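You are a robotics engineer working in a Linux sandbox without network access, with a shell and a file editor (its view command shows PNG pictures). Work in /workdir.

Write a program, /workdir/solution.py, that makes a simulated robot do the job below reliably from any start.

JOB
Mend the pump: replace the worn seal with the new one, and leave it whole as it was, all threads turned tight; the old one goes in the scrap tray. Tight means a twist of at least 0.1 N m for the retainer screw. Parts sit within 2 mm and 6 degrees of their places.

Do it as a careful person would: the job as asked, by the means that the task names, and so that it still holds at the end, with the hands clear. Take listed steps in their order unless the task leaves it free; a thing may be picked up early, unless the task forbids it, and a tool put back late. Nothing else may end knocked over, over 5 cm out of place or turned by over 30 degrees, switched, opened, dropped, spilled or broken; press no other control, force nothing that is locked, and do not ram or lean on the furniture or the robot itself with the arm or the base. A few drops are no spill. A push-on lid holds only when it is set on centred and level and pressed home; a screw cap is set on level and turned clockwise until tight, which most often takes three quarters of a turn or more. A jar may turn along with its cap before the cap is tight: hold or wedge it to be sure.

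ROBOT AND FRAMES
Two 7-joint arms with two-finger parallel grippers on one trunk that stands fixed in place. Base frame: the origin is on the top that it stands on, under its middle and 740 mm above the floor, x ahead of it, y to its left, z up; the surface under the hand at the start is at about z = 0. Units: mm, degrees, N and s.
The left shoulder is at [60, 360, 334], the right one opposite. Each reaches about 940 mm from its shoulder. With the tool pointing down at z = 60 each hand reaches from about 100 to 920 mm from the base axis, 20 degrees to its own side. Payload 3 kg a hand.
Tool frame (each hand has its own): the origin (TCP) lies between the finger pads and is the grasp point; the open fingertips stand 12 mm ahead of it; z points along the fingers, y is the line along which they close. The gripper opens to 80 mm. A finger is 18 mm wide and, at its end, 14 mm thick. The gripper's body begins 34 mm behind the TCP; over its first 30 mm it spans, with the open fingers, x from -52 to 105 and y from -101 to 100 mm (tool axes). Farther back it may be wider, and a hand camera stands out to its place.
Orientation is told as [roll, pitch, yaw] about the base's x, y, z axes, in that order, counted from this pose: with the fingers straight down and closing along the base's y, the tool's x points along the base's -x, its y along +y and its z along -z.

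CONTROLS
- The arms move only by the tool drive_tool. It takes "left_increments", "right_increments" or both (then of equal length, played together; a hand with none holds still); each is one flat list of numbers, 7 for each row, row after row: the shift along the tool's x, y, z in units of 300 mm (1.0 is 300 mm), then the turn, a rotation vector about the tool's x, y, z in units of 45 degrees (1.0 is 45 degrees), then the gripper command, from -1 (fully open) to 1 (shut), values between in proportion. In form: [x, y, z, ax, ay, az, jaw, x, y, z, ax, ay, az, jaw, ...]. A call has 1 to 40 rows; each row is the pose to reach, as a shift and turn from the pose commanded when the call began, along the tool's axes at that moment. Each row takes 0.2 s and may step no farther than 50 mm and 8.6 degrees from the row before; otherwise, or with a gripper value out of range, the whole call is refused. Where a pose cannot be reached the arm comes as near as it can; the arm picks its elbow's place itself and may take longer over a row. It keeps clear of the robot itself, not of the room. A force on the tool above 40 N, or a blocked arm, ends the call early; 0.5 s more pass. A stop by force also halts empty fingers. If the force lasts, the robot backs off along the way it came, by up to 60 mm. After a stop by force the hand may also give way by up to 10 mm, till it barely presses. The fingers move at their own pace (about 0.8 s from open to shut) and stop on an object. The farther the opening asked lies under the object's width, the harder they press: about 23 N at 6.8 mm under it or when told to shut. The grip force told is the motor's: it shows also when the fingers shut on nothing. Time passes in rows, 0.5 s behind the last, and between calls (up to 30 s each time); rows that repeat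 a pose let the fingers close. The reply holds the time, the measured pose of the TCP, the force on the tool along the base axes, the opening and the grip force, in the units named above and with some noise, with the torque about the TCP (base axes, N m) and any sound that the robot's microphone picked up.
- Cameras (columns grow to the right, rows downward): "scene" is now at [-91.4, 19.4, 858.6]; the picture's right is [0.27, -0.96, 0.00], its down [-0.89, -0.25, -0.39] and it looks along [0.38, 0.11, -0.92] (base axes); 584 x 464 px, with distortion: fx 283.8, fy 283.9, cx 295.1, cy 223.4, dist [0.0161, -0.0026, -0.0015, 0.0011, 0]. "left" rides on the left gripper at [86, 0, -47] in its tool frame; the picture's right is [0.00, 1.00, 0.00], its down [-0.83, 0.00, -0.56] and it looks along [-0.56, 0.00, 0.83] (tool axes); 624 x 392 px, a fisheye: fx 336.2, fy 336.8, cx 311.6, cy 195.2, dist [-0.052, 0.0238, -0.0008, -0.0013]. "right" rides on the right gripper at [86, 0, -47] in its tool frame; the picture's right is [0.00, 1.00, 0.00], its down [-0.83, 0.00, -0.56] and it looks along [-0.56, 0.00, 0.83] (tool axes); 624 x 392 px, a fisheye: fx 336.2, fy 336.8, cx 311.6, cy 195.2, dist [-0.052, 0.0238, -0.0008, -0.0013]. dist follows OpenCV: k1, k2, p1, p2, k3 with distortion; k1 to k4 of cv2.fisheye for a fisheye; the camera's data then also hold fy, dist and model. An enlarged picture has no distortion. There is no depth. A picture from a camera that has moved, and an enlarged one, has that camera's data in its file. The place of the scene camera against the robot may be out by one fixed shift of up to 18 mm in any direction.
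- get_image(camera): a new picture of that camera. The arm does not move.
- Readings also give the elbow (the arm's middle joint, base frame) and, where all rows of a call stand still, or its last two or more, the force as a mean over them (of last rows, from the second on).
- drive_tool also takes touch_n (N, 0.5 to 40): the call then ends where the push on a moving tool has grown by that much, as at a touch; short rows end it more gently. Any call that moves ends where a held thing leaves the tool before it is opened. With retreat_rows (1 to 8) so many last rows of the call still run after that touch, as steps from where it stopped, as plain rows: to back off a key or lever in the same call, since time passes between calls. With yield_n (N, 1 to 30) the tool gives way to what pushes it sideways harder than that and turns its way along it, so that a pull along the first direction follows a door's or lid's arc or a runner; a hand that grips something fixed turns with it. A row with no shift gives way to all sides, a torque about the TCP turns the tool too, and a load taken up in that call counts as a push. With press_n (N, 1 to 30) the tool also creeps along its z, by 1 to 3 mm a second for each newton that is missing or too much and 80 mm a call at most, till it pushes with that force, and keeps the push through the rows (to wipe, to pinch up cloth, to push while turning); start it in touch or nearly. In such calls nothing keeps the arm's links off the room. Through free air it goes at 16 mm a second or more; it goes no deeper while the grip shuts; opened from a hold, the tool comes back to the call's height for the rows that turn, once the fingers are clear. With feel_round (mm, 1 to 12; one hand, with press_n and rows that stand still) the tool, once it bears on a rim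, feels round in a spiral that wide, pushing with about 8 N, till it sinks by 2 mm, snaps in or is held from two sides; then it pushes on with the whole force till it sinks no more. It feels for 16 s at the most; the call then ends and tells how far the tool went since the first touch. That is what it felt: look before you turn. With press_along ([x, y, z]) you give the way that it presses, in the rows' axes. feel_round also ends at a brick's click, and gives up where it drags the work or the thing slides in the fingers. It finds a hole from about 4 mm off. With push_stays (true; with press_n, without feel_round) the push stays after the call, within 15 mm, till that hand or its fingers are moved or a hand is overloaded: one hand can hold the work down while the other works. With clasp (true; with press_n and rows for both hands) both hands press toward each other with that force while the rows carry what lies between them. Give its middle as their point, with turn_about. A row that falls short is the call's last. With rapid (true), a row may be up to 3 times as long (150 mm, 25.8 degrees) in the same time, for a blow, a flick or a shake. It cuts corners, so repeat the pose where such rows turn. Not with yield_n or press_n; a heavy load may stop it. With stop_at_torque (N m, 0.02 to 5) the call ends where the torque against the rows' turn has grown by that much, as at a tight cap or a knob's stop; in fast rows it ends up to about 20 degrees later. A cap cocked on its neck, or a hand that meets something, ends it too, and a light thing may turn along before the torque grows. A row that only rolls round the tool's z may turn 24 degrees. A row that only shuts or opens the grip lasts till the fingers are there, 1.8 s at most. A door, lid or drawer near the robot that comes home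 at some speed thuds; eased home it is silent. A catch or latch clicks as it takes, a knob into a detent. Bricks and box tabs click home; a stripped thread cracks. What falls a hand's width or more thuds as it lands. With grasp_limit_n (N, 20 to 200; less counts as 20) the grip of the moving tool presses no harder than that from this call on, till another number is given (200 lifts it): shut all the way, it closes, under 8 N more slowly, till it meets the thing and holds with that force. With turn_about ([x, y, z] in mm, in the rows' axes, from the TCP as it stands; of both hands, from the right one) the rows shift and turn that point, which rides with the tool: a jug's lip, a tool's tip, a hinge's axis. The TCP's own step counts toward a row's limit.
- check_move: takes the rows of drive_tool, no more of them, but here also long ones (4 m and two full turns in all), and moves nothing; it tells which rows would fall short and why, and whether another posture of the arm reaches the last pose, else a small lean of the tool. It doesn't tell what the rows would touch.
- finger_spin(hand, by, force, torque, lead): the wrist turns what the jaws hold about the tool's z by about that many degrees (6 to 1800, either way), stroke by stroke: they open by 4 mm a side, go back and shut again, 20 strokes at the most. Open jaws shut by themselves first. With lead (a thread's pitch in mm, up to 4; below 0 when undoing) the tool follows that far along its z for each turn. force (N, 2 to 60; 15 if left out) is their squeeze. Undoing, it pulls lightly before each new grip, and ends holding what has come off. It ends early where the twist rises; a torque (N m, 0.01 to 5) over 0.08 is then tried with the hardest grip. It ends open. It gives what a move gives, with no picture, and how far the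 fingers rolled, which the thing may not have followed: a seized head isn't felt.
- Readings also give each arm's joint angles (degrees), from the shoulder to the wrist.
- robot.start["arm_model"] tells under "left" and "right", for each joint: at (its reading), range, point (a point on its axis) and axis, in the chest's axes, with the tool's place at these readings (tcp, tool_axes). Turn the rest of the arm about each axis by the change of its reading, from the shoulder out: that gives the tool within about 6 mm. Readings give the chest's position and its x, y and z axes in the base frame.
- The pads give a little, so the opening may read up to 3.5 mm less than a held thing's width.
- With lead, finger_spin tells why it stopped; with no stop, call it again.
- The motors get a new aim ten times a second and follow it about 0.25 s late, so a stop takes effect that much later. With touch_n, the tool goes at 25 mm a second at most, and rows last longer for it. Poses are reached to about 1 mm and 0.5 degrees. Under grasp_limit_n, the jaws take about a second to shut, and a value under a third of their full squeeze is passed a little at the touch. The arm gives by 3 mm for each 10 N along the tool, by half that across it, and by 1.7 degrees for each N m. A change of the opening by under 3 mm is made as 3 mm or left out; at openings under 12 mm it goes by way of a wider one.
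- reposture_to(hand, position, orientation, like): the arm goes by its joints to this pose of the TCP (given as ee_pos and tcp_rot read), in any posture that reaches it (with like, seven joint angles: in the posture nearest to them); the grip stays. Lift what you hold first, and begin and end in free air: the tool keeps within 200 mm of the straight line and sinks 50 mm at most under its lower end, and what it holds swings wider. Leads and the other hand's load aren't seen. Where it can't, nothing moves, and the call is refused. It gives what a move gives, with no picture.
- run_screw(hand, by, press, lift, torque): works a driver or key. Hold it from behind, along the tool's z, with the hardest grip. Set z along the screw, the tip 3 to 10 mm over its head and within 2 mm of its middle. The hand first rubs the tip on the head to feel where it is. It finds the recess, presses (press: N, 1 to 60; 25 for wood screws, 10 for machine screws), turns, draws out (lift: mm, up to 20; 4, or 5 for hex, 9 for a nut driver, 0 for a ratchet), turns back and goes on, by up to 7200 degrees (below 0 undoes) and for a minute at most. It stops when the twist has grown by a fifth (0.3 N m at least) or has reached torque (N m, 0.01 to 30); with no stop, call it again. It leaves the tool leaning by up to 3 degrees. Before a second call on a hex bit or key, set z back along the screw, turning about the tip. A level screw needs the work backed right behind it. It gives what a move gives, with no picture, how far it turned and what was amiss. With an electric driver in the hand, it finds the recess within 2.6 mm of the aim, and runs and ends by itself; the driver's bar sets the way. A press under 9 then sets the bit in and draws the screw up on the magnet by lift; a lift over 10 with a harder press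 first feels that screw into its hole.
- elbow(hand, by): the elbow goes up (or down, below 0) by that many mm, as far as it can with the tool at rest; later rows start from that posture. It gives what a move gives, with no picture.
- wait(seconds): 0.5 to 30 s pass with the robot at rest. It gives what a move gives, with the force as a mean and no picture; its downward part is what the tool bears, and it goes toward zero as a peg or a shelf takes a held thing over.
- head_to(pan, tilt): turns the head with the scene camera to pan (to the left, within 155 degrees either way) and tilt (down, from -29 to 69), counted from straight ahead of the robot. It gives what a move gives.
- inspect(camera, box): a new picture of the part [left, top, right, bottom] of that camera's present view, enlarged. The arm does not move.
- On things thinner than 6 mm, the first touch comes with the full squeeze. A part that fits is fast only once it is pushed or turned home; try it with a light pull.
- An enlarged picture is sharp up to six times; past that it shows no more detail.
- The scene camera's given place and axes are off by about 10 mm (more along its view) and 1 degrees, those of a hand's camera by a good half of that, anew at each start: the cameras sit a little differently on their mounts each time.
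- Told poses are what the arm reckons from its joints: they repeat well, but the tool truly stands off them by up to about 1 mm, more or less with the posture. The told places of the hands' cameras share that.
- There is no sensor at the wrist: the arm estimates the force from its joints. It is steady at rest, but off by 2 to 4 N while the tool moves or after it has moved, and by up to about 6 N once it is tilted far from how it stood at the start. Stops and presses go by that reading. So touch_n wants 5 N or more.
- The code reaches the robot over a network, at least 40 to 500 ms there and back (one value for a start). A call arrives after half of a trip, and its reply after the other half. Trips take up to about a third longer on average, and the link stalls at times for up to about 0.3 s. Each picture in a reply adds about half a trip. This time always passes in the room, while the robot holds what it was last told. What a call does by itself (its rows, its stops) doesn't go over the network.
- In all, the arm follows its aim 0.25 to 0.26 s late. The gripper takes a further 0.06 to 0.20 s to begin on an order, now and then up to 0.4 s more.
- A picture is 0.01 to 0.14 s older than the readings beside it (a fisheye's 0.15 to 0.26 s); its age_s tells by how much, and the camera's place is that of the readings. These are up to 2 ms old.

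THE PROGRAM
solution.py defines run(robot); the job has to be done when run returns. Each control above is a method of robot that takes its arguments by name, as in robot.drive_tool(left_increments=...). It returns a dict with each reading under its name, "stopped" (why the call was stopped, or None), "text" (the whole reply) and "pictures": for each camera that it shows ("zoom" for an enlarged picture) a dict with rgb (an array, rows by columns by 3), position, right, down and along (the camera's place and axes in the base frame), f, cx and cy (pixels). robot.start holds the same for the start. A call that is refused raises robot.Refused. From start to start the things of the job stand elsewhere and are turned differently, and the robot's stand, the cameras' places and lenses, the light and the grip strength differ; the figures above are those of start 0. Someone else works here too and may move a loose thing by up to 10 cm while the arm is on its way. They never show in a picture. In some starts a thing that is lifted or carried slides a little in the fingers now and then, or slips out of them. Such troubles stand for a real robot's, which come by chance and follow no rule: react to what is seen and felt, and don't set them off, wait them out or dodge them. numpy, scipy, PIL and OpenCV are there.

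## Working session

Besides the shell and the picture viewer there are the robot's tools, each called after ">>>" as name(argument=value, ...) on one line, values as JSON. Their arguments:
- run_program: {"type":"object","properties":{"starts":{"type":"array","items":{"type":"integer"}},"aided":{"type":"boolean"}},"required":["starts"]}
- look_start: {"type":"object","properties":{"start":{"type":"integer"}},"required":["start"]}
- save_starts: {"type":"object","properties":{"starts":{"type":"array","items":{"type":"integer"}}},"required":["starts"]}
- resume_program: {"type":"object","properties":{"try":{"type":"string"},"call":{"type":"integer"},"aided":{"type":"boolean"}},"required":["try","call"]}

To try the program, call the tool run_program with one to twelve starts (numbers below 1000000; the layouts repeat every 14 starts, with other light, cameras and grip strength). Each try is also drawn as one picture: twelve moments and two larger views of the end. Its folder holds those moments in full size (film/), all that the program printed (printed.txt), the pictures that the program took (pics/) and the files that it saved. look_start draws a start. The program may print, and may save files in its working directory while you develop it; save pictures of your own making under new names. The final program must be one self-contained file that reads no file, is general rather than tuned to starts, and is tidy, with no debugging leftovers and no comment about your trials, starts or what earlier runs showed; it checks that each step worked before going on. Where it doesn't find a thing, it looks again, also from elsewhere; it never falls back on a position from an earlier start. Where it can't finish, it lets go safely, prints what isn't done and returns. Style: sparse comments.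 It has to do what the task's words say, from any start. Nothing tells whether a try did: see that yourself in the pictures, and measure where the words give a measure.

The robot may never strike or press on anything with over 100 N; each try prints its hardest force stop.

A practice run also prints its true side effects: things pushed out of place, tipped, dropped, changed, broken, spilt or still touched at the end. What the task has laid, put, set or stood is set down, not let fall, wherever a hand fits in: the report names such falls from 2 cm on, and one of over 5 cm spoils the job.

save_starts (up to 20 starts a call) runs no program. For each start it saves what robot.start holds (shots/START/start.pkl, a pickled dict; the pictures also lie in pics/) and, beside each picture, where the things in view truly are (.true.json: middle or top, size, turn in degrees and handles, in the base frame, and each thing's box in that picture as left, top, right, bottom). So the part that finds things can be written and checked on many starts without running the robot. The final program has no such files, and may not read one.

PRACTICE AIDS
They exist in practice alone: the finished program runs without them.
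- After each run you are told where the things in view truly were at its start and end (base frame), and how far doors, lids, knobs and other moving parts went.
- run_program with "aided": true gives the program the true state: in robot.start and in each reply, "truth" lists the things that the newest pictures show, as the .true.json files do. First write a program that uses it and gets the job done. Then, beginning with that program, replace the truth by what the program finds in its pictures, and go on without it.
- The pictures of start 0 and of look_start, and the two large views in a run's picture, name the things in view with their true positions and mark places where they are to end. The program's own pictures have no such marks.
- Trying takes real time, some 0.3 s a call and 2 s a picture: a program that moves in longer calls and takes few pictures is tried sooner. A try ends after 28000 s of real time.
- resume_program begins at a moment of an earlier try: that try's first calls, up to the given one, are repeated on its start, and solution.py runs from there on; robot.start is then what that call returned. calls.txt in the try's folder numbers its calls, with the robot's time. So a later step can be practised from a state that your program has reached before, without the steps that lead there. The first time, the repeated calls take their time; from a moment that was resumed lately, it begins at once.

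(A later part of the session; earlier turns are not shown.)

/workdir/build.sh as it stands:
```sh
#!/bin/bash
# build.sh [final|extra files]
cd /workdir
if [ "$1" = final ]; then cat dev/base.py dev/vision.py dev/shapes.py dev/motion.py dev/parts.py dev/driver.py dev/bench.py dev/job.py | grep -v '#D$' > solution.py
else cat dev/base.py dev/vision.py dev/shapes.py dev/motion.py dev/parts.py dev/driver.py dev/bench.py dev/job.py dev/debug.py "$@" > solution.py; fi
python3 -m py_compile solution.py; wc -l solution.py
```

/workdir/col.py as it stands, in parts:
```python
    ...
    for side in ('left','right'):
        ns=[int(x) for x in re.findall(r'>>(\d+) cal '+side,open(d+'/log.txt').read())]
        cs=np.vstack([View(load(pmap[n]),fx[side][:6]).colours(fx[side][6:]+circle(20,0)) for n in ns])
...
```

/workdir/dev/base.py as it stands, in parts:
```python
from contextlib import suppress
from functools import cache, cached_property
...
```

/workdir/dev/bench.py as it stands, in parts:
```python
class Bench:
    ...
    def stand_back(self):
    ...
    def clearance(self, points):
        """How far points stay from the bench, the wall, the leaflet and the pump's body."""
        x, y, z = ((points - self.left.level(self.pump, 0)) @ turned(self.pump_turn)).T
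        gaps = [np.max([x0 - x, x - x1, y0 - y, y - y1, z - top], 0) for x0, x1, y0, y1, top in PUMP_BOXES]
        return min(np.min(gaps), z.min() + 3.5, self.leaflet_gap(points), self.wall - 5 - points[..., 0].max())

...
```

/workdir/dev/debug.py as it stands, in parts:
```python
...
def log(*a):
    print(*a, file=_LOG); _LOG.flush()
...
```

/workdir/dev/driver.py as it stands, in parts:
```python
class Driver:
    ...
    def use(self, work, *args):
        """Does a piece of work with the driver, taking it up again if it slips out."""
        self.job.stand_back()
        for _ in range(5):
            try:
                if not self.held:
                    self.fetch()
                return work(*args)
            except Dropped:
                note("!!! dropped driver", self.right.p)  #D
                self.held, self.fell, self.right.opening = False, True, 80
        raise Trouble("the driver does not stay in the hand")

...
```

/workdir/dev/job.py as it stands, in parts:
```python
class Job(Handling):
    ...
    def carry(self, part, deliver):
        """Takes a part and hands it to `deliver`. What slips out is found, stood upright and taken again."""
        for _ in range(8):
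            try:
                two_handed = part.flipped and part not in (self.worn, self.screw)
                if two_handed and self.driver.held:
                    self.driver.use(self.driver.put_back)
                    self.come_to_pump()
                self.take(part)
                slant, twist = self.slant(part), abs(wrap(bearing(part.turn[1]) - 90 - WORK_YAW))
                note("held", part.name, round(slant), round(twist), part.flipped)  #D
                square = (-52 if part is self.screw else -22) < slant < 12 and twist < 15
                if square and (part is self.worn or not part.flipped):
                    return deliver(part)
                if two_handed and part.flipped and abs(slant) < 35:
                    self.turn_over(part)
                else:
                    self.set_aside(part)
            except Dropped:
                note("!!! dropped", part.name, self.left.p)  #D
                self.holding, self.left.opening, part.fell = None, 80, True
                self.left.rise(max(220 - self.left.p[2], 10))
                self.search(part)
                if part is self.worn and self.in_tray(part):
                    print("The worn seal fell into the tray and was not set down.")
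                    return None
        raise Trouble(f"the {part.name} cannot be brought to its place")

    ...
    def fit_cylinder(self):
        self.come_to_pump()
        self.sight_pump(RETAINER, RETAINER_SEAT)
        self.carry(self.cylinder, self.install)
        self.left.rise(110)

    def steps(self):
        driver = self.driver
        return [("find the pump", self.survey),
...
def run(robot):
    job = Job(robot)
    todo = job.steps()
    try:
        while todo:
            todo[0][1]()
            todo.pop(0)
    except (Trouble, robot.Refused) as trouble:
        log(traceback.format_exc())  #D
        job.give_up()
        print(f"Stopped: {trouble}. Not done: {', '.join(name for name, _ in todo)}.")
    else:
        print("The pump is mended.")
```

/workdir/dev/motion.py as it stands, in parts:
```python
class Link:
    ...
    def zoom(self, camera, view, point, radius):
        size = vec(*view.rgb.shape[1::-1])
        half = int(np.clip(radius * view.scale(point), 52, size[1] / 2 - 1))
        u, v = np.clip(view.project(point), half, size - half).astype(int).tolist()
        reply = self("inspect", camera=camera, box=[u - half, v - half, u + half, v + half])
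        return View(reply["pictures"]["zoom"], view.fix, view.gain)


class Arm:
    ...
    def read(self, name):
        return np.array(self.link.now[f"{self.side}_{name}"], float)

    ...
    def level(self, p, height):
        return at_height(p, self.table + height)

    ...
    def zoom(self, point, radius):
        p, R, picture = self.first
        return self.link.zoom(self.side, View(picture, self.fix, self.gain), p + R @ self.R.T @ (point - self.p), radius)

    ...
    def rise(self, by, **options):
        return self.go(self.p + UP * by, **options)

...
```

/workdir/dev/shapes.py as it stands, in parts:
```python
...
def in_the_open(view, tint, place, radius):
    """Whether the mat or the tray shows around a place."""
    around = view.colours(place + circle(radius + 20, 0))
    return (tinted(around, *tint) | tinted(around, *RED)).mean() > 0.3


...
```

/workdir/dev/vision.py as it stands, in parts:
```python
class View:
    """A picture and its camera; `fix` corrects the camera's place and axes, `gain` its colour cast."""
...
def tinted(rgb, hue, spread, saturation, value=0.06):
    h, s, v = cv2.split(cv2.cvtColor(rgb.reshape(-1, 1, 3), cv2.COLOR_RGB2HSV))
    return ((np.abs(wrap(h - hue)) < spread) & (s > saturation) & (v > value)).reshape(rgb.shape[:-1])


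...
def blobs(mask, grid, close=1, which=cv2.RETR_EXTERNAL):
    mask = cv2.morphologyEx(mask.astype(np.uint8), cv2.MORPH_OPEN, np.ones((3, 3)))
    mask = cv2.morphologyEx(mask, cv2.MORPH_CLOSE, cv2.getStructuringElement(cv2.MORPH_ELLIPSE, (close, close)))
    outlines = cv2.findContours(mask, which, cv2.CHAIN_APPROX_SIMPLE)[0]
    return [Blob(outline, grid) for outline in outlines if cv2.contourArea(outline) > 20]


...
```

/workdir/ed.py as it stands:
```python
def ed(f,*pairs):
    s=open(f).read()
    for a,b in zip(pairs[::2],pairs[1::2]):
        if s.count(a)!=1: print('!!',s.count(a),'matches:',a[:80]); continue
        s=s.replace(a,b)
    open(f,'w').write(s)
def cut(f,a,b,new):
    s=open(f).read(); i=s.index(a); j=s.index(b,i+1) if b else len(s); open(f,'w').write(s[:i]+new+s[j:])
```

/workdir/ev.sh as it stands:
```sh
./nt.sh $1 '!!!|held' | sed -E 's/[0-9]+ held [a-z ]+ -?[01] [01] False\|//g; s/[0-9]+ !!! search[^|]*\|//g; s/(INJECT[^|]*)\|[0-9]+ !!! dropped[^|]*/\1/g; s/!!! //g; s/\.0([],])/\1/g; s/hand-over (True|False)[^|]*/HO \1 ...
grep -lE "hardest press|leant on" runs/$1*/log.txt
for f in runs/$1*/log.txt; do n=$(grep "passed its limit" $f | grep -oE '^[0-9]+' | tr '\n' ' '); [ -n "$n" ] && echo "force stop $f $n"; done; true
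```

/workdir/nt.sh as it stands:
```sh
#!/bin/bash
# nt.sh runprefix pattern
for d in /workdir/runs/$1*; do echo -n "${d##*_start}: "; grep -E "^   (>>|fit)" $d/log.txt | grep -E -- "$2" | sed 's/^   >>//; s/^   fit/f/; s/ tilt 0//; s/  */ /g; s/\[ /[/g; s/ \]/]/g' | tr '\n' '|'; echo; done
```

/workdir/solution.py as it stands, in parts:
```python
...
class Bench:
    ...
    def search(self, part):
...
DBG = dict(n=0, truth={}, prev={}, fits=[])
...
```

```bash
cd /workdir && grep -H -E "^[0-9]+ drive r .*left the tool" runs/0[2-4]*/log.txt | grep -v "g 7[0-9]\.\|g 80" | sed -E 's/runs\///; s/\/log.txt//; s/ F \[[^]]*\] Tz [^ ]+//; s/q \[[^]]*\]//; s/\(right hand\).*//' | cut -c1-150; grep -l "drive r" runs/0[2-4]*/log.txt | wc -l
```

```text
023_start1:256 drive r 546.6 [269.8, 60.8, 450.4] [-0.2, 0.0, 150.0] g 31.9 0.1   stopped in row 11 
024_start53:72 drive r 132.9 [302.8, -63.9, 427.6] [-1.0, -3.0, 118.8] g 0.0 25.7   stopped in row 6 
029_start1:131 drive r 224.8 [407.3, -66.4, 458.7] [0.6, -4.7, 69.6] g 31.9 0.0   stopped in row 4 
031_start115:90 drive r 152.3 [487.3, -380.2, 404.6] [0.3, -0.8, 40.9] g 0.0 25.7   stopped in row 10 
034_start11:120 drive r 211.5 [505.2, -372.8, 393.4] [0.0, -0.1, 35.3] g 0.0 31.4   stopped in row 7 
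036_start129:247 drive r 464.5 [401.6, -82.3, 483.8] [0.3, -3.7, 40.3] g 0.0 23.6   stopped in row 9 
036_start131:315 drive r 613.6 [500.8, -154.7, 409.9] [0.3, -2.8, 61.9] g 9.4 0.1   stopped in row 5 
036_start131:435 drive r 874.9 [411.2, -59.5, 439.1] [0.0, -5.6, 130.5] g 6.6 0.0   stopped in row 7 
038_start138:91 drive r 160.0 [423.8, -139.5, 405.5] [0.0, -2.1, 53.4] g 9.2 0.0   stopped in row 9 
043_start146:161 drive r 353.7 [421.9, -115.3, 395.5] [0.0, -2.3, 58.3] g 8.4 0.0   stopped in row 7 
043_start146:263 drive r 597.3 [559.1, -270.2, 381.6] [0.0, 0.2, 35.0] g 0.0 5.5   stopped in row 7 
044_start171:93 drive r 156.0 [560.0, -269.7, 380.9] [-0.1, 0.2, 34.9] g 13.8 0.0   stopped in row 14 
137
```

```bash
cd /workdir && python3 - <<'E'
from ed import *
ed('dev/driver.py','''        for _ in range(5):
            try:
                if not self.held''','''        for _ in range(8):
            try:
                if not self.held''')
ed('dev/job.py','''        for _ in range(8):
            try:
                two_handed''','''        for _ in range(10):
            try:
                two_handed''')
E
./build.sh
```

```text
1711 solution.py
```

>>> run_program(starts=[180,181,182,183,184,185,186,187,188,189,193,194], aided=true)

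```text
start 180: the program ran to its end; ended at 540 s after 295 calls; force stops 0; side effects: none; picture: runs/045_start180/film.png
truly, at the start (base frame, mm): new seal middle [200.0, -310.0, 20.0], turned -90.0 degrees; finned cylinder middle [140.0, -90.0, 134.0], turned -90.0 degrees; cup seal leaflet middle [404.0, 323.0, 133.0], turned -104.0 degrees; electric cross screwdriver middle [199.0, 333.0, 159.0], turned -101.0 degrees
truly, at the end (base frame, mm): new seal middle [140.0, -91.0, 134.0], turned -156.0 degrees; seal retainer middle [140.0, -91.0, 139.0], turned -90.0 degrees; finned cylinder middle [140.0, -90.0, 134.0], turned -91.0 degrees; retainer screw middle [140.0, -90.0, 137.0], turned 156.0 degrees; worn seal middle [202.0, 547.0, 8.0], turned 149.0 degrees; scrap tray top [200.0, 550.0, 4.0], turned -180.0 degrees; returned twin pump middle [132.0, -30.0, 120.0], turned -90.0 degrees; cross screwdriver middle [-8.0, -177.0, 15.0], turned -75.0 degrees; electric cross screwdriver middle [204.0, 331.0, 159.0], turned -102.0 degrees
truly, parts that move: way bar (green end pushed in: it drives in; red: o slides from -5 (shut) to 5 (open) mm: -5 at the start, -5 to 5 on the way, -5 at the end; electric cross screwdriver shaft turns from 0 (shut) to 360 (open) degrees: -0 at the start, -0 to 7190.7 on the way, 4786.5 at the end
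The pump is mended.

start 181: the program ran to its end; ended at 575 s after 326 calls; force stops 0; side effects: none; picture: runs/045_start181/film.png
truly, at the start (base frame, mm): new seal middle [250.0, -260.0, 20.0], turned -90.0 degrees; finned cylinder middle [190.0, -40.0, 134.0], turned -90.0 degrees; scrap tray top [250.0, 600.0, 4.0], turned 180.0 degrees; cup seal leaflet middle [466.0, 429.0, 133.0], turned -104.0 degrees; electric cross screwdriver middle [211.0, 390.0, 159.0], turned -90.0 degrees; way bar (green end pushed in: it drives in; red: o middle [216.0, 390.0, 108.0], slid to -5.0 (shut -5.0, open 5.0); returned twin pump middle [181.0, 20.0, 120.0], turned -90.0 degrees; electric cross screwdriver shaft middle [210.0, 390.0, 55.0], turned to -0.0 degrees (shut 0.0, open 360.0); tool block middle [210.0, 390.0, 35.0], turned -90.0 degrees
truly, at the end (base frame, mm): new seal middle [189.0, -40.0, 134.0], turned -155.0 degrees; seal retainer middle [189.0, -41.0, 139.0], turned -91.0 degrees; finned cylinder middle [190.0, -41.0, 134.0], turned -90.0 degrees; retainer screw middle [189.0, -40.0, 137.0], turned -140.0 degrees; worn seal middle [256.0, 598.0, 8.0], turned 149.0 degrees; scrap tray top [250.0, 600.0, 4.0], turned 180.0 degrees; returned twin pump middle [181.0, 20.0, 120.0], turned -90.0 degrees; cross screwdriver middle [32.0, -178.0, 15.0], turned -100.0 degrees
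truly, parts that move: way bar (green end pushed in: it drives in; red: o slides from -5 (shut) to 5 (open) mm: -5 at the start, -5 to 5 on the way, -5 at the end; electric cross screwdriver shaft turns from 0 (shut) to 360 (open) degrees: -0 at the start, -0 to 6915.5 on the way, 4726.7 at the end
The pump is mended.

start 182: the program ran to its end; ended at 650 s after 349 calls; force stops 0; side effects: none; picture: runs/045_start182/film.png
truly, at the start (base frame, mm): new seal middle [250.0, -260.0, 20.0], turned -90.0 degrees; finned cylinder middle [190.0, -40.0, 134.0], turned -90.0 degrees; cup seal leaflet middle [483.0, 404.0, 133.0], turned -93.0 degrees; electric cross screwdriver middle [211.0, 390.0, 159.0], turned -90.0 degrees
truly, at the end (base frame, mm): finned cylinder middle [190.0, -40.0, 134.0], turned -90.0 degrees; worn seal middle [256.0, 598.0, 8.0], turned 146.0 degrees; scrap tray top [250.0, 600.0, 4.0], turned 180.0 degrees; returned twin pump middle [181.0, 20.0, 120.0], turned -90.0 degrees; cross screwdriver middle [159.0, -224.0, 15.0], turned -97.0 degrees
truly, parts that move: way bar (green end pushed in: it drives in; red: o slides from -5 (shut) to 5 (open) mm: -5 at the start, -5 to 5 on the way, -5 at the end; electric cross screwdriver shaft turns from 0 (shut) to 360 (open) degrees: -0 at the start, -0 to 5429.8 on the way, 3173.3 at the end
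The pump is mended.

start 183: the program ran to its end; ended at 559 s after 300 calls; force stops 0; side effects: none; picture: runs/045_start183/film.png
truly, at the start (base frame, mm): new seal middle [250.0, -260.0, 20.0], turned -90.0 degrees; finned cylinder middle [190.0, -40.0, 134.0], turned -90.0 degrees; scrap tray top [250.0, 600.0, 4.0], turned 180.0 degrees; cup seal leaflet middle [497.0, 444.0, 133.0], turned -79.0 degrees; electric cross screwdriver middle [211.0, 390.0, 159.0], turned -90.0 degrees
truly, at the end (base frame, mm): new seal middle [191.0, -39.0, 134.0], turned -156.0 degrees; seal retainer middle [191.0, -40.0, 139.0], turned -89.0 degrees; finned cylinder middle [191.0, -40.0, 134.0], turned -90.0 degrees; retainer screw middle [190.0, -40.0, 137.0], turned -88.0 degrees; worn seal middle [254.0, 600.0, 8.0], turned 150.0 degrees; scrap tray top [250.0, 600.0, 4.0], turned 180.0 degrees; returned twin pump middle [181.0, 20.0, 120.0], turned -90.0 degrees; cross screwdriver middle [132.0, -203.0, 15.0], turned -65.0 degrees; electric cross screwdriver middle [208.0, 387.0, 159.0], turned -90.0 degrees
truly, parts that move: way bar (green end pushed in: it drives in; red: o slides from -5 (shut) to 5 (open) mm: -5 at the start, -5 to 5 on the way, -5 at the end; electric cross screwdriver shaft turns from 0 (shut) to 360 (open) degrees: -0 at the start, -0 to 5880.8 on the way, 3625.9 at the end
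The pump is mended.

start 184: the program ran to its end; ended at 541 s after 295 calls; force stops 0; side effects: none; picture: runs/045_start184/film.png
truly, at the start (base frame, mm): new seal middle [250.0, -310.0, 20.0], turned -90.0 degrees; finned cylinder middle [190.0, -90.0, 134.0], turned -90.0 degrees; scrap tray top [250.0, 550.0, 4.0], turned -180.0 degrees; cup seal leaflet middle [473.0, 410.0, 133.0], turned -89.0 degrees; electric cross screwdriver middle [211.0, 340.0, 159.0], turned -90.0 degrees
truly, at the end (base frame, mm): new seal middle [190.0, -90.0, 134.0], turned -155.0 degrees; seal retainer middle [190.0, -90.0, 139.0], turned -91.0 degrees; finned cylinder middle [189.0, -90.0, 134.0], turned -91.0 degrees; retainer screw middle [189.0, -90.0, 137.0], turned 96.0 degrees; worn seal middle [252.0, 548.0, 8.0], turned 148.0 degrees; scrap tray top [250.0, 550.0, 4.0], turned 180.0 degrees; returned twin pump middle [181.0, -30.0, 120.0], turned -90.0 degrees; cross screwdriver middle [163.0, -285.0, 15.0], turned -90.0 degrees; electric cross screwdriver middle [212.0, 338.0, 159.0], turned -90.0 degrees
truly, parts that move: way bar (green end pushed in: it drives in; red: o slides from -5 (shut) to 5 (open) mm: -5 at the start, -5 to 5 on the way, -5 at the end; electric cross screwdriver shaft turns from 0 (shut) to 360 (open) degrees: -0 at the start, -0 to 5339 on the way, 3108.5 at the end
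The pump is mended.

start 185: the program ran to its end; ended at 518 s after 283 calls; force stops 0; side effects: none; picture: runs/045_start185/film.png
truly, at the start (base frame, mm): new seal middle [250.0, -260.0, 20.0], turned -90.0 degrees; finned cylinder middle [190.0, -40.0, 134.0], turned -90.0 degrees; cup seal leaflet middle [492.0, 430.0, 133.0], turned -96.0 degrees; electric cross screwdriver middle [211.0, 390.0, 159.0], turned -90.0 degrees
truly, at the end (base frame, mm): new seal middle [191.0, -40.0, 134.0], turned -155.0 degrees; seal retainer middle [190.0, -40.0, 139.0], turned -90.0 degrees; finned cylinder middle [191.0, -40.0, 134.0], turned -91.0 degrees; retainer screw middle [190.0, -40.0, 137.0], turned 22.0 degrees; worn seal middle [255.0, 600.0, 8.0], turned 148.0 degrees; scrap tray top [250.0, 600.0, 4.0], turned 180.0 degrees; returned twin pump middle [181.0, 20.0, 120.0], turned -90.0 degrees; cross screwdriver middle [180.0, -251.0, 15.0], turned -89.0 degrees; electric cross screwdriver middle [213.0, 388.0, 159.0], turned -90.0 degrees
truly, parts that move: way bar (green end pushed in: it drives in; red: o slides from -5 (shut) to 5 (open) mm: -5 at the start, -5 to 5 on the way, -5 at the end; electric cross screwdriver shaft turns from 0 (shut) to 360 (open) degrees: -0 at the start, -0 to 5568 on the way, 3302.7 at the end
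The pump is mended.

start 186: the program ran to its end; ended at 663 s after 358 calls; force stops 0; side effects: none; picture: runs/045_start186/film.png
truly, at the start (base frame, mm): new seal middle [250.0, -260.0, 20.0], turned -90.0 degrees; finned cylinder middle [190.0, -40.0, 134.0], turned -90.0 degrees; scrap tray top [250.0, 600.0, 4.0], turned 180.0 degrees; cup seal leaflet middle [514.0, 377.0, 133.0], turned -100.0 degrees; electric cross screwdriver middle [211.0, 390.0, 159.0], turned -90.0 degrees; tool block middle [210.0, 390.0, 35.0], turned -90.0 degrees; returned twin pump middle [181.0, 20.0, 120.0], turned -90.0 degrees
truly, at the end (base frame, mm): new seal middle [190.0, -41.0, 134.0], turned -155.0 degrees; seal retainer middle [190.0, -41.0, 139.0], turned -103.0 degrees; finned cylinder middle [190.0, -41.0, 134.0], turned -90.0 degrees; retainer screw middle [189.0, -40.0, 137.0], turned 51.0 degrees; worn seal middle [256.0, 600.0, 8.0], turned 144.0 degrees; scrap tray top [250.0, 600.0, 4.0], turned 180.0 degrees; returned twin pump middle [181.0, 20.0, 120.0], turned -90.0 degrees; cross screwdriver middle [150.0, -240.0, 15.0], turned -97.0 degrees
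truly, parts that move: way bar (green end pushed in: it drives in; red: o slides from -5 (shut) to 5 (open) mm: -5 at the start, -5 to 5 on the way, -5 at the end; electric cross screwdriver shaft turns from 0 (shut) to 360 (open) degrees: -0 at the start, -0 to 4216.7 on the way, 1922.4 at the end
The pump is mended.

start 187: the program ran to its end; ended at 582 s after 307 calls; force stops 0; side effects: none; picture: runs/045_start187/film.png
truly, at the start (base frame, mm): new seal middle [250.0, -260.0, 20.0], turned -90.0 degrees; finned cylinder middle [190.0, -40.0, 134.0], turned -90.0 degrees; scrap tray top [250.0, 600.0, 4.0], turned -180.0 degrees; electric cross screwdriver middle [211.0, 390.0, 159.0], turned -90.0 degrees; cup seal leaflet middle [574.0, 384.0, 133.0], turned -91.0 degrees; way bar (green end pushed in: it drives in; red: o middle [216.0, 390.0, 108.0], slid to -5.0 (shut -5.0, open 5.0)
truly, at the end (base frame, mm): new seal middle [189.0, -40.0, 134.0], turned -156.0 degrees; seal retainer middle [189.0, -40.0, 139.0], turned -90.0 degrees; finned cylinder middle [189.0, -41.0, 134.0], turned -90.0 degrees; retainer screw middle [189.0, -40.0, 137.0], turned -147.0 degrees; worn seal middle [256.0, 599.0, 8.0], turned 149.0 degrees; scrap tray top [250.0, 600.0, 4.0], turned 180.0 degrees; returned twin pump middle [181.0, 20.0, 120.0], turned -90.0 degrees; cross screwdriver middle [74.0, -158.0, 15.0], turned -90.0 degrees
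truly, parts that move: way bar (green end pushed in: it drives in; red: o slides from -5 (shut) to 5 (open) mm: -5 at the start, -5 to 5 on the way, -5 at the end; electric cross screwdriver shaft turns from 0 (shut) to 360 (open) degrees: -0 at the start, -0 to 5811.4 on the way, 3594.7 at the end
The pump is mended.

start 188: the program ran to its end; ended at 643 s after 304 calls; force stops 0; side effects: none; picture: runs/045_start188/film.png
truly, at the start (base frame, mm): new seal middle [250.0, -260.0, 20.0], turned -90.0 degrees; finned cylinder middle [190.0, -40.0, 134.0], turned -90.0 degrees; scrap tray top [250.0, 600.0, 4.0], turned -180.0 degrees; cup seal leaflet middle [478.0, 365.0, 133.0], turned -103.0 degrees; electric cross screwdriver middle [211.0, 390.0, 159.0], turned -90.0 degrees
truly, at the end (base frame, mm): new seal middle [190.0, -40.0, 134.0], turned -156.0 degrees; seal retainer middle [190.0, -40.0, 139.0], turned -94.0 degrees; finned cylinder middle [189.0, -40.0, 134.0], turned -90.0 degrees; retainer screw middle [190.0, -40.0, 137.0], turned -132.0 degrees; worn seal middle [254.0, 600.0, 8.0], turned 146.0 degrees; scrap tray top [250.0, 600.0, 4.0], turned -180.0 degrees; returned twin pump middle [181.0, 20.0, 120.0], turned -90.0 degrees; cross screwdriver middle [133.0, -209.0, 15.0], turned -101.0 degrees; electric cross screwdriver middle [207.0, 389.0, 159.0], turned -90.0 degrees
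truly, parts that move: way bar (green end pushed in: it drives in; red: o slides from -5 (shut) to 5 (open) mm: -5 at the start, -5 to 5 on the way, -5 at the end; electric cross screwdriver shaft turns from 0 (shut) to 360 (open) degrees: -0 at the start, -0 to 10679.5 on the way, 8388.9 at the end
The pump is mended.

start 189: the program ran to its end; ended at 554 s after 295 calls; force stops 0; side effects: none; picture: runs/045_start189/film.png
truly, at the start (base frame, mm): new seal middle [250.0, -260.0, 20.0], turned -90.0 degrees; finned cylinder middle [190.0, -40.0, 134.0], turned -90.0 degrees; scrap tray top [250.0, 600.0, 4.0], turned -180.0 degrees; cup seal leaflet middle [454.0, 336.0, 133.0], turned -80.0 degrees; electric cross screwdriver middle [211.0, 390.0, 159.0], turned -90.0 degrees; tool block middle [210.0, 390.0, 35.0], turned -90.0 degrees
truly, at the end (base frame, mm): new seal middle [190.0, -40.0, 134.0], turned -155.0 degrees; seal retainer middle [190.0, -40.0, 139.0], turned -90.0 degrees; finned cylinder middle [190.0, -40.0, 134.0], turned -90.0 degrees; retainer screw middle [190.0, -40.0, 137.0], turned 53.0 degrees; worn seal middle [256.0, 598.0, 8.0], turned 147.0 degrees; scrap tray top [250.0, 600.0, 4.0], turned -180.0 degrees; returned twin pump middle [181.0, 20.0, 120.0], turned -90.0 degrees; cross screwdriver middle [93.0, -195.0, 15.0], turned -69.0 degrees
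truly, parts that move: way bar (green end pushed in: it drives in; red: o slides from -5 (shut) to 5 (open) mm: -5 at the start, -5 to 5 on the way, -5 at the end; electric cross screwdriver shaft turns from 0 (shut) to 360 (open) degrees: -0 at the start, -0 to 6745.5 on the way, 4521.8 at the end
The pump is mended.

start 193: the program ran to its end; ended at 585 s after 286 calls; force stops 0; side effects: none; picture: runs/045_start193/film.png
truly, at the start (base frame, mm): new seal middle [250.0, -310.0, 20.0], turned -90.0 degrees; finned cylinder middle [190.0, -90.0, 134.0], turned -90.0 degrees; scrap tray top [250.0, 550.0, 4.0], turned -180.0 degrees; cup seal leaflet middle [522.0, 214.0, 133.0], turned -77.0 degrees; electric cross screwdriver middle [211.0, 340.0, 159.0], turned -90.0 degrees
truly, at the end (base frame, mm): new seal middle [190.0, -90.0, 134.0], turned -156.0 degrees; seal retainer middle [190.0, -90.0, 139.0], turned -90.0 degrees; finned cylinder middle [190.0, -90.0, 134.0], turned -91.0 degrees; retainer screw middle [190.0, -90.0, 137.0], turned -150.0 degrees; worn seal middle [255.0, 547.0, 8.0], turned 147.0 degrees; scrap tray top [250.0, 550.0, 4.0], turned -180.0 degrees; returned twin pump middle [181.0, -30.0, 120.0], turned -90.0 degrees; cross screwdriver middle [39.0, -181.0, 15.0], turned -83.0 degrees
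truly, parts that move: way bar (green end pushed in: it drives in; red: o slides from -5 (shut) to 5 (open) mm: -5 at the start, -5 to 5 on the way, -5 at the end; electric cross screwdriver shaft turns from 0 (shut) to 360 (open) degrees: -0 at the start, -0 to 6540.6 on the way, 4327.6 at the end
The pump is mended.

start 194: the program ran to its end; ended at 518 s after 286 calls; force stops 0; side effects: none; picture: runs/045_start194/film.png
truly, at the start (base frame, mm): new seal middle [200.0, -310.0, 20.0], turned -90.0 degrees; finned cylinder middle [140.0, -90.0, 134.0], turned -90.0 degrees; cup seal leaflet middle [404.0, 323.0, 133.0], turned -104.0 degrees; electric cross screwdriver middle [199.0, 333.0, 159.0], turned -101.0 degrees
truly, at the end (base frame, mm): new seal middle [140.0, -91.0, 134.0], turned -162.0 degrees; seal retainer middle [141.0, -91.0, 139.0], turned -90.0 degrees; finned cylinder middle [140.0, -91.0, 134.0], turned -90.0 degrees; retainer screw middle [140.0, -91.0, 137.0], turned -37.0 degrees; worn seal middle [202.0, 546.0, 8.0], turned 149.0 degrees; scrap tray top [200.0, 550.0, 4.0], turned -180.0 degrees; returned twin pump middle [131.0, -31.0, 120.0], turned -90.0 degrees; cross screwdriver middle [-8.0, -177.0, 15.0], turned -75.0 degrees; electric cross screwdriver middle [203.0, 329.0, 159.0], turned -101.0 degrees
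truly, parts that move: way bar (green end pushed in: it drives in; red: o slides from -5 (shut) to 5 (open) mm: -5 at the start, -5 to 5 on the way, -5 at the end; electric cross screwdriver shaft turns from 0 (shut) to 360 (open) degrees: -0 at the start, -0 to 5572.6 on the way, 3340.5 at the end
The pump is mended.
```

```bash
cd /workdir && ./ev.sh 045 | cut -c1-400; python3 - <<'E'
import glob,re,collections,numpy as np
S=collections.defaultdict(list)
for f in glob.glob('runs/04[45]*/log.txt'):
    for m in re.finditer(r'   fit(\d+) (\w+) (\d) \[(.*?)\] \[(.*?)\].*score (\S+)',open(f).read()):
        z=float(m.group(4).split()[2]); S[m.group(2),m.group(3),int(round(z/25)*25) if m.group(2)!='LIP' else int(z>138)].append((float(m.group(6)),f[5:8]+f[14:17]+':'+m.group(1)))
for k in sorted(S):
    v=sorted(S[k]); print(k,len(v),'med',v[len(v)//2][0],v[:3])
E
./nt.sh 045 '>[0-9]+ screw -?[0-9]' | cut -c1-260 | head -5; ./nt.sh 045 'stays|slid|failed' | cut -c1-200
```

```text
180: 166 held new seal -15 0 False|
181: 
182: 43 dropped cylinder [189. -40.3 197.8]|57 found cylinder [188.6 -40.1 135.3] 6 0.62 ([190, -40, 134], 0)|68 held cylinder -5 1 False|301 dropped cylinder [430.1 -170.2 82.9]|313 found cylinder [426.2 -171.1 24.6] 1 0.65 ([425, -171, 24], 0)|329 found cylinder [490.5 -118.5 24.4] 0 0.65 ([490, -119, 24], 0)|
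183: 
184: 
185: 
186: 44 dropped cylinder [189.4 -42.1 179.2]|58 found cylinder [188.5 -39.9 136.] 3 0.66 ([190, -40, 134], 0)|148 dropped retainer [188.9 -40.8 169.9]|161 found retainer [189.1 -41.2 140.6] 0 0.82 ([189, -40, 139], 0)|
187: 
188: 
189: 
193: 
194: 155 held new seal -10 0 False|
('BIT', '2', 250) 117 med 0.8 [(0.52, '044169:191'), (0.59, '044169:74'), (0.64, '044169:242')]
('CYLINDER', '6', 0) 49 med 0.79 [(0.04, '045182:318'), (0.61, '045183:284'), (0.69, '045194:51')]
('CYLINDER', '6', 100) 71 med 0.72 [(0.57, '045194:37'), (0.62, '045194:285'), (0.62, '045194:39')]
('CYLINDER', '6', 175) 46 med 0.6 [(0.42, '045183:291'), (0.43, '044165:278'), (0.43, '045194:278')]
('HEAD', '2', 150) 123 med 0.89 [(0.73, '044163:228'), (0.74, '044163:227'), (0.74, '044163:264')]
('HOLE', '2', 75) 46 med 0.63 [(0.57, '044161:248'), (0.57, '044167:254'), (0.57, '044170:246')]
('LIP', '3', 0) 37 med 0.82 [(0.11, '045187:105'), (0.12, '045180:105'), (0.13, '044163:104')]
('LIP', '3', 1) 37 med 0.36 [(0.2, '044171:264'), (0.24, '044160:129'), (0.25, '044170:103')]
('PISTON', '2', 125) 23 med 0.81 [(0.74, '044140:141'), (0.75, '045183:153'), (0.76, '044169:140')]
('RETAINER', '2', 125) 142 med 0.8 [(0.61, '044140:270'), (0.61, '045183:281'), (0.61, '045185:265')]
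('RETAINER', '6', 0) 47 med 0.87 [(0.67, '045194:170'), (0.7, '044169:170'), (0.7, '045183:125')]
('RETAINER', '6', 125) 62 med 0.74 [(0.59, '045194:184'), (0.64, '044160:210'), (0.64, '044167:103')]
('RETAINER', '6', 175) 46 med 0.63 [(0.36, '044169:177'), (0.37, '045194:177'), (0.39, '044162:177')]
('SEAL', '6', 25) 46 med 0.73 [(0.56, '045180:161'), (0.62, '044169:150'), (0.65, '045180:158')]
('SEAL', '6', 125) 46 med 0.64 [(0.54, '045194:167'), (0.57, '045189:175'), (0.59, '044164:168')]
('SEAL', '6', 150) 46 med 0.63 [(0.48, '044169:161'), (0.48, '045194:160'), (0.5, '045180:171')]
('TRAY', '6', 25) 23 med 0.76 [(0.62, '045194:128'), (0.64, '045193:128'), (0.65, '045180:139')]
180: 83 screw -3.6 (0.4, -0.04, 0) (2.2, -0.03, 0) (2.1, -0.05, 0) 154.9 [0.3 0.6]|225 screw -0.7 (-4.2, -0.04, 0) (-10.1, 0.05, 0) (-10.2, 0.22, 1) 148.5 [0.3 0.7]|
181: 84 screw -2.9 (1.2, -0.19, 0) (2.9, -0.04, 0) (2.9, -0.21, 0) 155.6 [0.7 0.4]|237 screw -2.4 (-2.7, -0.3, 0) (-3.1, -0.08, 0) 155.7 [0. 0.4]|254 screw -4.2 (-6.9, -0.01, 0) (-9.1, 0.43, 1) (-9.1, 0.25, 1) 149.7 [0.8 0.5]|
182: 107 screw -1.0 (1.2, 0.04, 0) (3.9, -0.02, 0) (3.9, -0.05, 0) 156.6 [0.1 0.9]|241 screw 0.8 (-4.1, 0.17, 0) (-8.3, 0.37, 0) (-8.4, 0.43, 1) 150.3 [-0.1 0.2]|
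183: 85 screw -2.6 (1.3, -0.11, 0) (3.2, -0.22, 0) (3.2, -0.23, 0) 155.9 [0.4 0.3]|229 screw -2.8 (-5.8, -0.1, 0) (-8.9, 0.36, 0) (-9.0, 0.05, 1) 149.7 [0.2 0.7]|
184: 83 screw -2.9 (0.5, -0.12, 0) (3.2, -0.13, 0) (3.2, -0.11, 0) 155.9 [-0.3 0.5]|225 screw -2.2 (-5.6, 0.18, 0) (-8.8, 0.79, 1) (-8.8, 0.48, 1) 149.9 [0.2 0.6]|
180: 105 stays 0.12 0.9|115 stays 0.94 0.4|
181: 106 stays 0.14 0.9|116 stays 0.17 0.94|126 stays 0.85 0.36|
182: 129 stays 0.82 0.37|
183: 107 stays 0.13 0.88|117 stays 0.85 0.35|
184: 105 stays 0.18 0.99|115 stays 0.88 0.34|
185: 106 stays 0.82 0.25|
186: 129 stays 0.16 0.91|139 stays 0.14 0.91|173 stays 0.87 0.3|
187: 105 stays 0.11 0.9|115 stays 0.16 0.87|125 stays 0.83 0.39|
188: 121 stays 0.95 0.34|
189: 105 stays 0.15 0.83|115 stays 0.8 0.36|
193: 105 stays 0.95 0.36|
194: 105 stays 0.93 0.36|278 slid cylinder [0.1 1.1 -1.4] 0|
```

```bash
cd /workdir && for r in 044 045; do ./nt.sh $r '>[0-9]+ screw -?[0-9]' | awk -F'|' 'NF>3' | cut -c1-460; done; ./nt.sh 045_start188 'tip|head' | cut -c1-900; ./nt.sh 045_start181 'tip|head' | cut -c1-1200
```

```text
181: 84 screw -2.9 (1.2, -0.19, 0) (2.9, -0.04, 0) (2.9, -0.21, 0) 155.6 [0.7 0.4]|237 screw -2.4 (-2.7, -0.3, 0) (-3.1, -0.08, 0) 155.7 [0. 0.4]|254 screw -4.2 (-6.9, -0.01, 0) (-9.1, 0.43, 1) (-9.1, 0.25, 1) 149.7 [0.8 0.5]|
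188: 82 screw 0.1 (0.1, 0.14, 0) (0.1, 0.07, 0) 152.8 [0.5 0.9]|99 screw -2.1 (-0.4, 0.08, 0) (2.9, 0.08, 0) (2.9, 0.1, 0) 155.6 [0.4 0.7]|233 screw -2.0 (-5.1, 0.15, 0) (-9.3, 0.31, 0) (-9.4, 0.34, 1) 149.4 [0.9 1.3]|
188: 75 tip [-1.6 1.1 191.6] [-1.9 1.1 191.6] 0.79 20.5 [-0.9 0.3 193.2]|77 head [0.1 0.4 151.4] 149.8|87 head [-0.6 -1.7 157.4] 149.9|91 tip [-1.8 1. 191.6] [-1.6 1.1 191.6] 0.84 20.5 [-1.3 0.1 193.1]|93 head [-0.3 0.2 151.4] 149.9|104 head [-0.8 0.1 157.4] 155.2|208 tip [0. 1. 191.6] [0.3 1.2 191.6] 0.8 20.6 [0.3 -0.3 192.4]|225 tip [-6.8 1. 191.6] [-6.8 1. 191.6] 0.8 10.2 [-7.3 -0.6 192.8]|227 head [-0.3 0.9 157.4] 155.3|238 head [-0.3 0.8 151.4] 149.7|242 tip [-3.5 1.4 191.6] [-3.1 1.5 191.6] 0.83 10.5 [-3.2 0.1 193.1]|259 tip [1.6 1.1 191.6] [2.5 1.2 191.6] 0.84 20.6 [3.3 0.3 192.5]|
181: 76 tip [-3.9 -2.1 192.6] [-3.3 -1.3 192.6] 0.82 19.5 [-3.9 -0.5 193.5]|78 head [0.7 0.5 150.5] 149.9|89 head [0.5 0.1 156.5] 154.5|213 tip [-3.1 -2.1 192.6] [-2.3 -1.5 192.6] 0.77 19.5 [-2.7 -0.7 193.1]|230 tip [-5.9 -1.3 192.6] [-5.1 -0.8 192.6] 0.8 9.4 [-5.4 0.2 192.9]|232 head [0.9 1. 156.5] 157.3|242 head [0.7 2.5 150.5] 156.2|246 tip [-6.1 -1.4 192.6] [-4.8 -1. 192.6] 0.8 9.3 [-5.1 0. 193.]|248 head [0.8 0.5 156.5] 156.2|259 head [0.3 1. 150.5] 151.5|263 tip [-4.3 -1.7 192.6] [-3.7 -1.1 192.6] 0.83 9.4 [-5.2 -0. 192.7]|280 tip [2. -2. 192.6] [3.3 -1.5 192.6] 0.8 19.6 [2.2 0.1 192.9]|
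```

View /workdir/runs/045_start182/film.png

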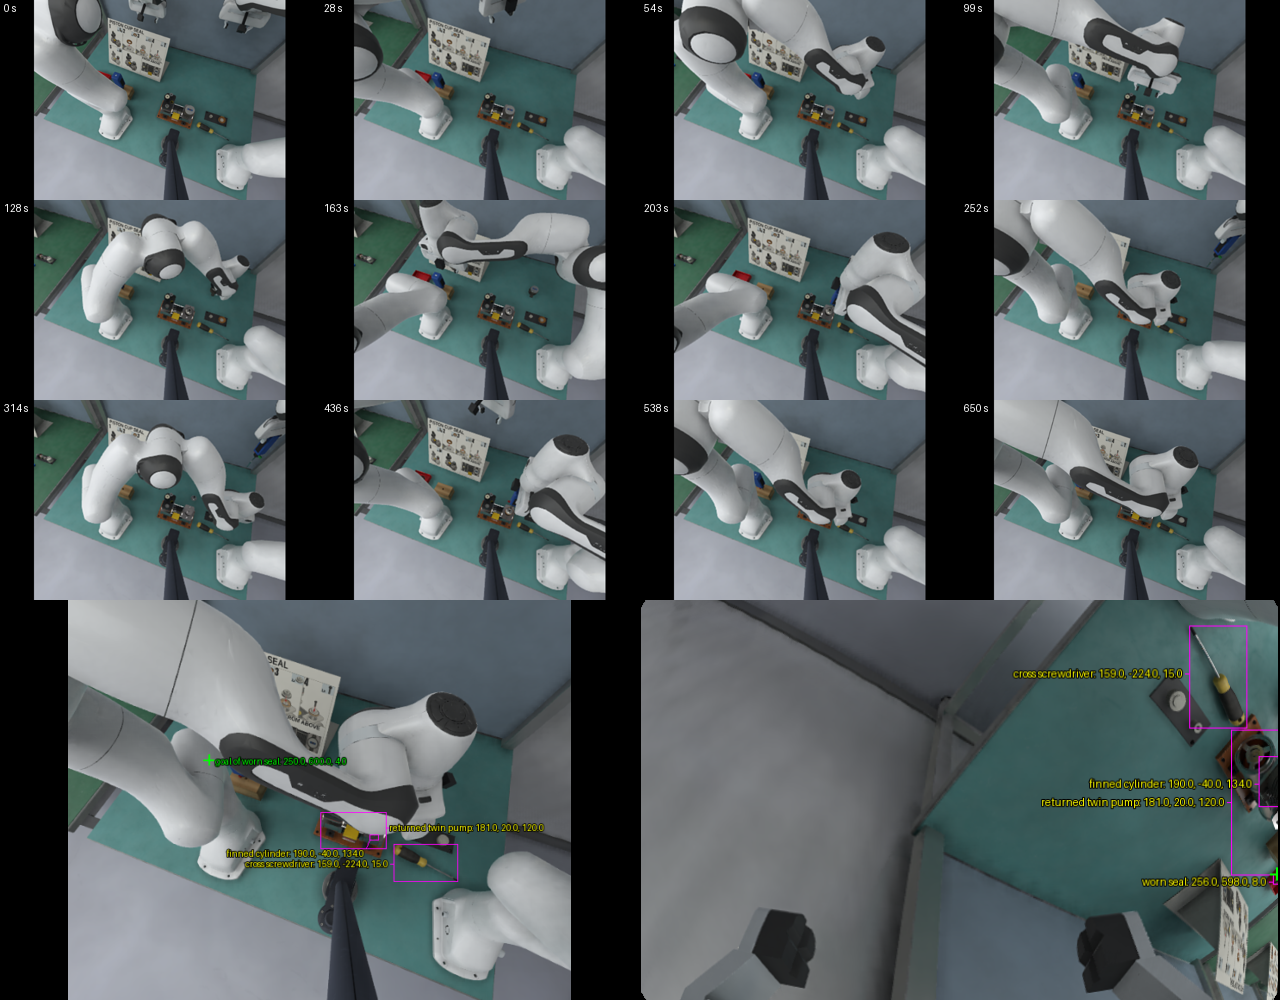

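```bash
cd /workdir && ./build.sh final && awk 'length>120{print FILENAME": "FNR": "length": "$0}' solution.py; python3 - <<'E'
import ast,re,collections
s=open('solution.py').read(); t=ast.parse(s)
names=collections.Counter(re.findall(r'[A-Za-z_]\w*',s))
defs=[n.name for n in ast.walk(t) if isinstance(n,(ast.FunctionDef,ast.ClassDef))]+[n.id for n in ast.walk(t) if isinstance(n,ast.Name) and isinstance(n.ctx,ast.Store)]+[n.attr for n in ast.walk(t) if isinstance(n,ast.Attribute) and isinstance(n.ctx,ast.Store)]+[a.arg for a in ast.walk(t) if isinstance(a,ast.arg)]
print('unused',sorted({d for d in defs if names[d]<2}))
print([l for l in s.split('\n') if re.search(r'note\(|log\(|truth|true\(|open\(|DBG',l)])
E
python3 -m pyflakes solution.py 2>&1 | head; grep -n "#" solution.py
```

```text
1625 solution.py
solution.py: 430: 121:     return [blob.centre for blob in blobs(~tinted(rgb, *tint), grid, 1, cv2.RETR_LIST) if 0.4 < blob.length / size < 1.5]
solution.py: 501: 121:         return self.link.zoom(self.side, View(picture, self.fix, self.gain), p + R @ self.R.T @ (point - self.p), radius)
solution.py: 1167: 121:         self.leaflet = KDTree(np.reshape([p[:2] for blob in covered if blob.length > 120 for p in blob.points], (-1, 2)))
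solution.py: 1233: 126:                 if fresh and self.clearance(arm.level(place, 30)) > -5 and in_the_open(view, self.tint, place, part.size / 2):
unused ['__call__', 'run']
['def in_the_open(view, tint, place, radius):', '                if fresh and self.clearance(arm.level(place, 30)) > -5 and in_the_open(view, self.tint, place, part.size / 2):']
python3.13: No module named pyflakes
78:# Heights over the bench.
82:# The pump about its piston, as x and y ranges and a height.
86:# Joint angles.
94:# Where the right hand waits: empty, with the driver, and with the driver during a search.
100:# Yaw, pitch, and how far the tool stands aside and back from what it looks at.
814:        # Propped on its bar, the driver lies on an edge.
```

```bash
cd /workdir && ls pics | head -60; ls runs/001*/pics | head -20
```

```text
m.png
m0.png
m1.png
m2.pngls: cannot access 'runs/001*/pics': No such file or directory
```

```bash
cd /workdir && ls runs | head -8; ls runs/$(ls runs | head -1)/pics | head -20
```

```text
002_start1
003_start11
004_start3
005_start5
006_start5
007_start5
008_start12
008_start2
000_left.json
000_left.png
000_right.json
000_right.png
000_scene.json
000_scene.png
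```

```bash
cd /workdir && cat > solution.py <<'E'
def run(robot):
    robot.inspect(camera="scene", box=[160, 25, 320, 195])
E
```

```text
(no output)
```

>>> run_program(starts=[182], aided=true)

```text
start 182: the program ran to its end; ended at 0 s after 1 calls; force stops 0; side effects: none; picture: runs/046_start182/film.png
truly, at the start (base frame, mm): new seal middle [250.0, -260.0, 20.0], turned -90.0 degrees; finned cylinder middle [190.0, -40.0, 134.0], turned -90.0 degrees; cup seal leaflet middle [483.0, 404.0, 133.0], turned -93.0 degrees; electric cross screwdriver middle [211.0, 390.0, 159.0], turned -90.0 degrees
truly, at the end (base frame, mm): new seal middle [250.0, -260.0, 20.0], turned -90.0 degrees; finned cylinder middle [190.0, -40.0, 134.0], turned -90.0 degrees; cup seal leaflet middle [483.0, 404.0, 133.0], turned -93.0 degrees; electric cross screwdriver middle [211.0, 390.0, 159.0], turned -90.0 degrees
```

```bash
cd /workdir && ./build.sh final && python3 -c "
from PIL import Image;import glob
im=Image.open(glob.glob('runs/046_start182/pics/*zoom.png')[0]); print(im.size); im.resize((im.width*3//2,im.height*3//2),Image.LANCZOS).save('pics/m.png')"
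```

```text
1625 solution.py
(584, 462)
```

View /workdir/pics/m.png

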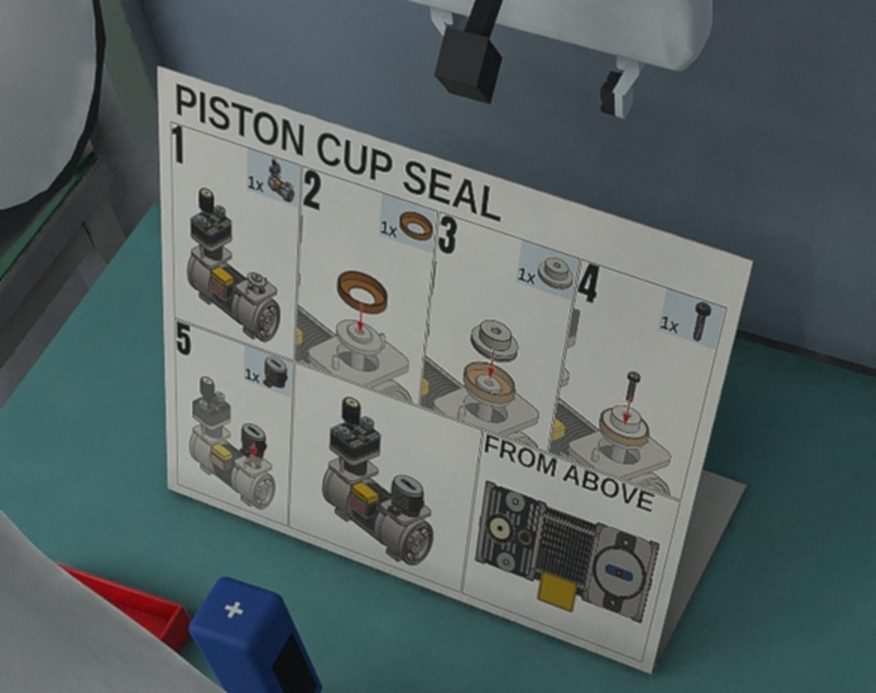

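```bash
cd /workdir && python3 - <<'E'
from ed import *
ed('dev/shapes.py','''    return [blob.centre for blob in blobs(~tinted(rgb, *tint), grid, 1, cv2.RETR_LIST) if 0.4 < blob.length / size < 1.5]''',
'''    found = blobs(~tinted(rgb, *tint), grid, 1, cv2.RETR_LIST)
    return [blob.centre for blob in found if 0.4 < blob.length / size < 1.5]''')
ed('dev/motion.py','''        return self.link.zoom(self.side, View(picture, self.fix, self.gain), p + R @ self.R.T @ (point - self.p), radius)''',
'''        view = View(picture, self.fix, self.gain)
        return self.link.zoom(self.side, view, p + R @ self.R.T @ (point - self.p), radius)''')
ed('dev/bench.py','''                if fresh and self.clearance(arm.level(place, 30)) > -5 and in_the_open(view, self.tint, place, part.size / 2):''',
'''                possible = self.clearance(arm.level(place, 30)) > -5
                if fresh and possible and in_the_open(view, self.tint, place, part.size / 2):''')
ed('dev/job.py','''        self.left.rise(110)

''','''        self.left.rise(110)
        self.stand_back()

''','except (Trouble, robot.Refused) as trouble:','except Exception as trouble:')
ed('dev/base.py','from contextlib import suppress','''"""Replaces a pump's cup seal. The left hand moves the parts, the right one works the electric driver."""
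from contextlib import suppress''')
E
./build.sh final; awk 'length>120' solution.py; cp solution.py final_047.py
```

```text
1630 solution.py
        self.leaflet = KDTree(np.reshape([p[:2] for blob in covered if blob.length > 120 for p in blob.points], (-1, 2)))
```

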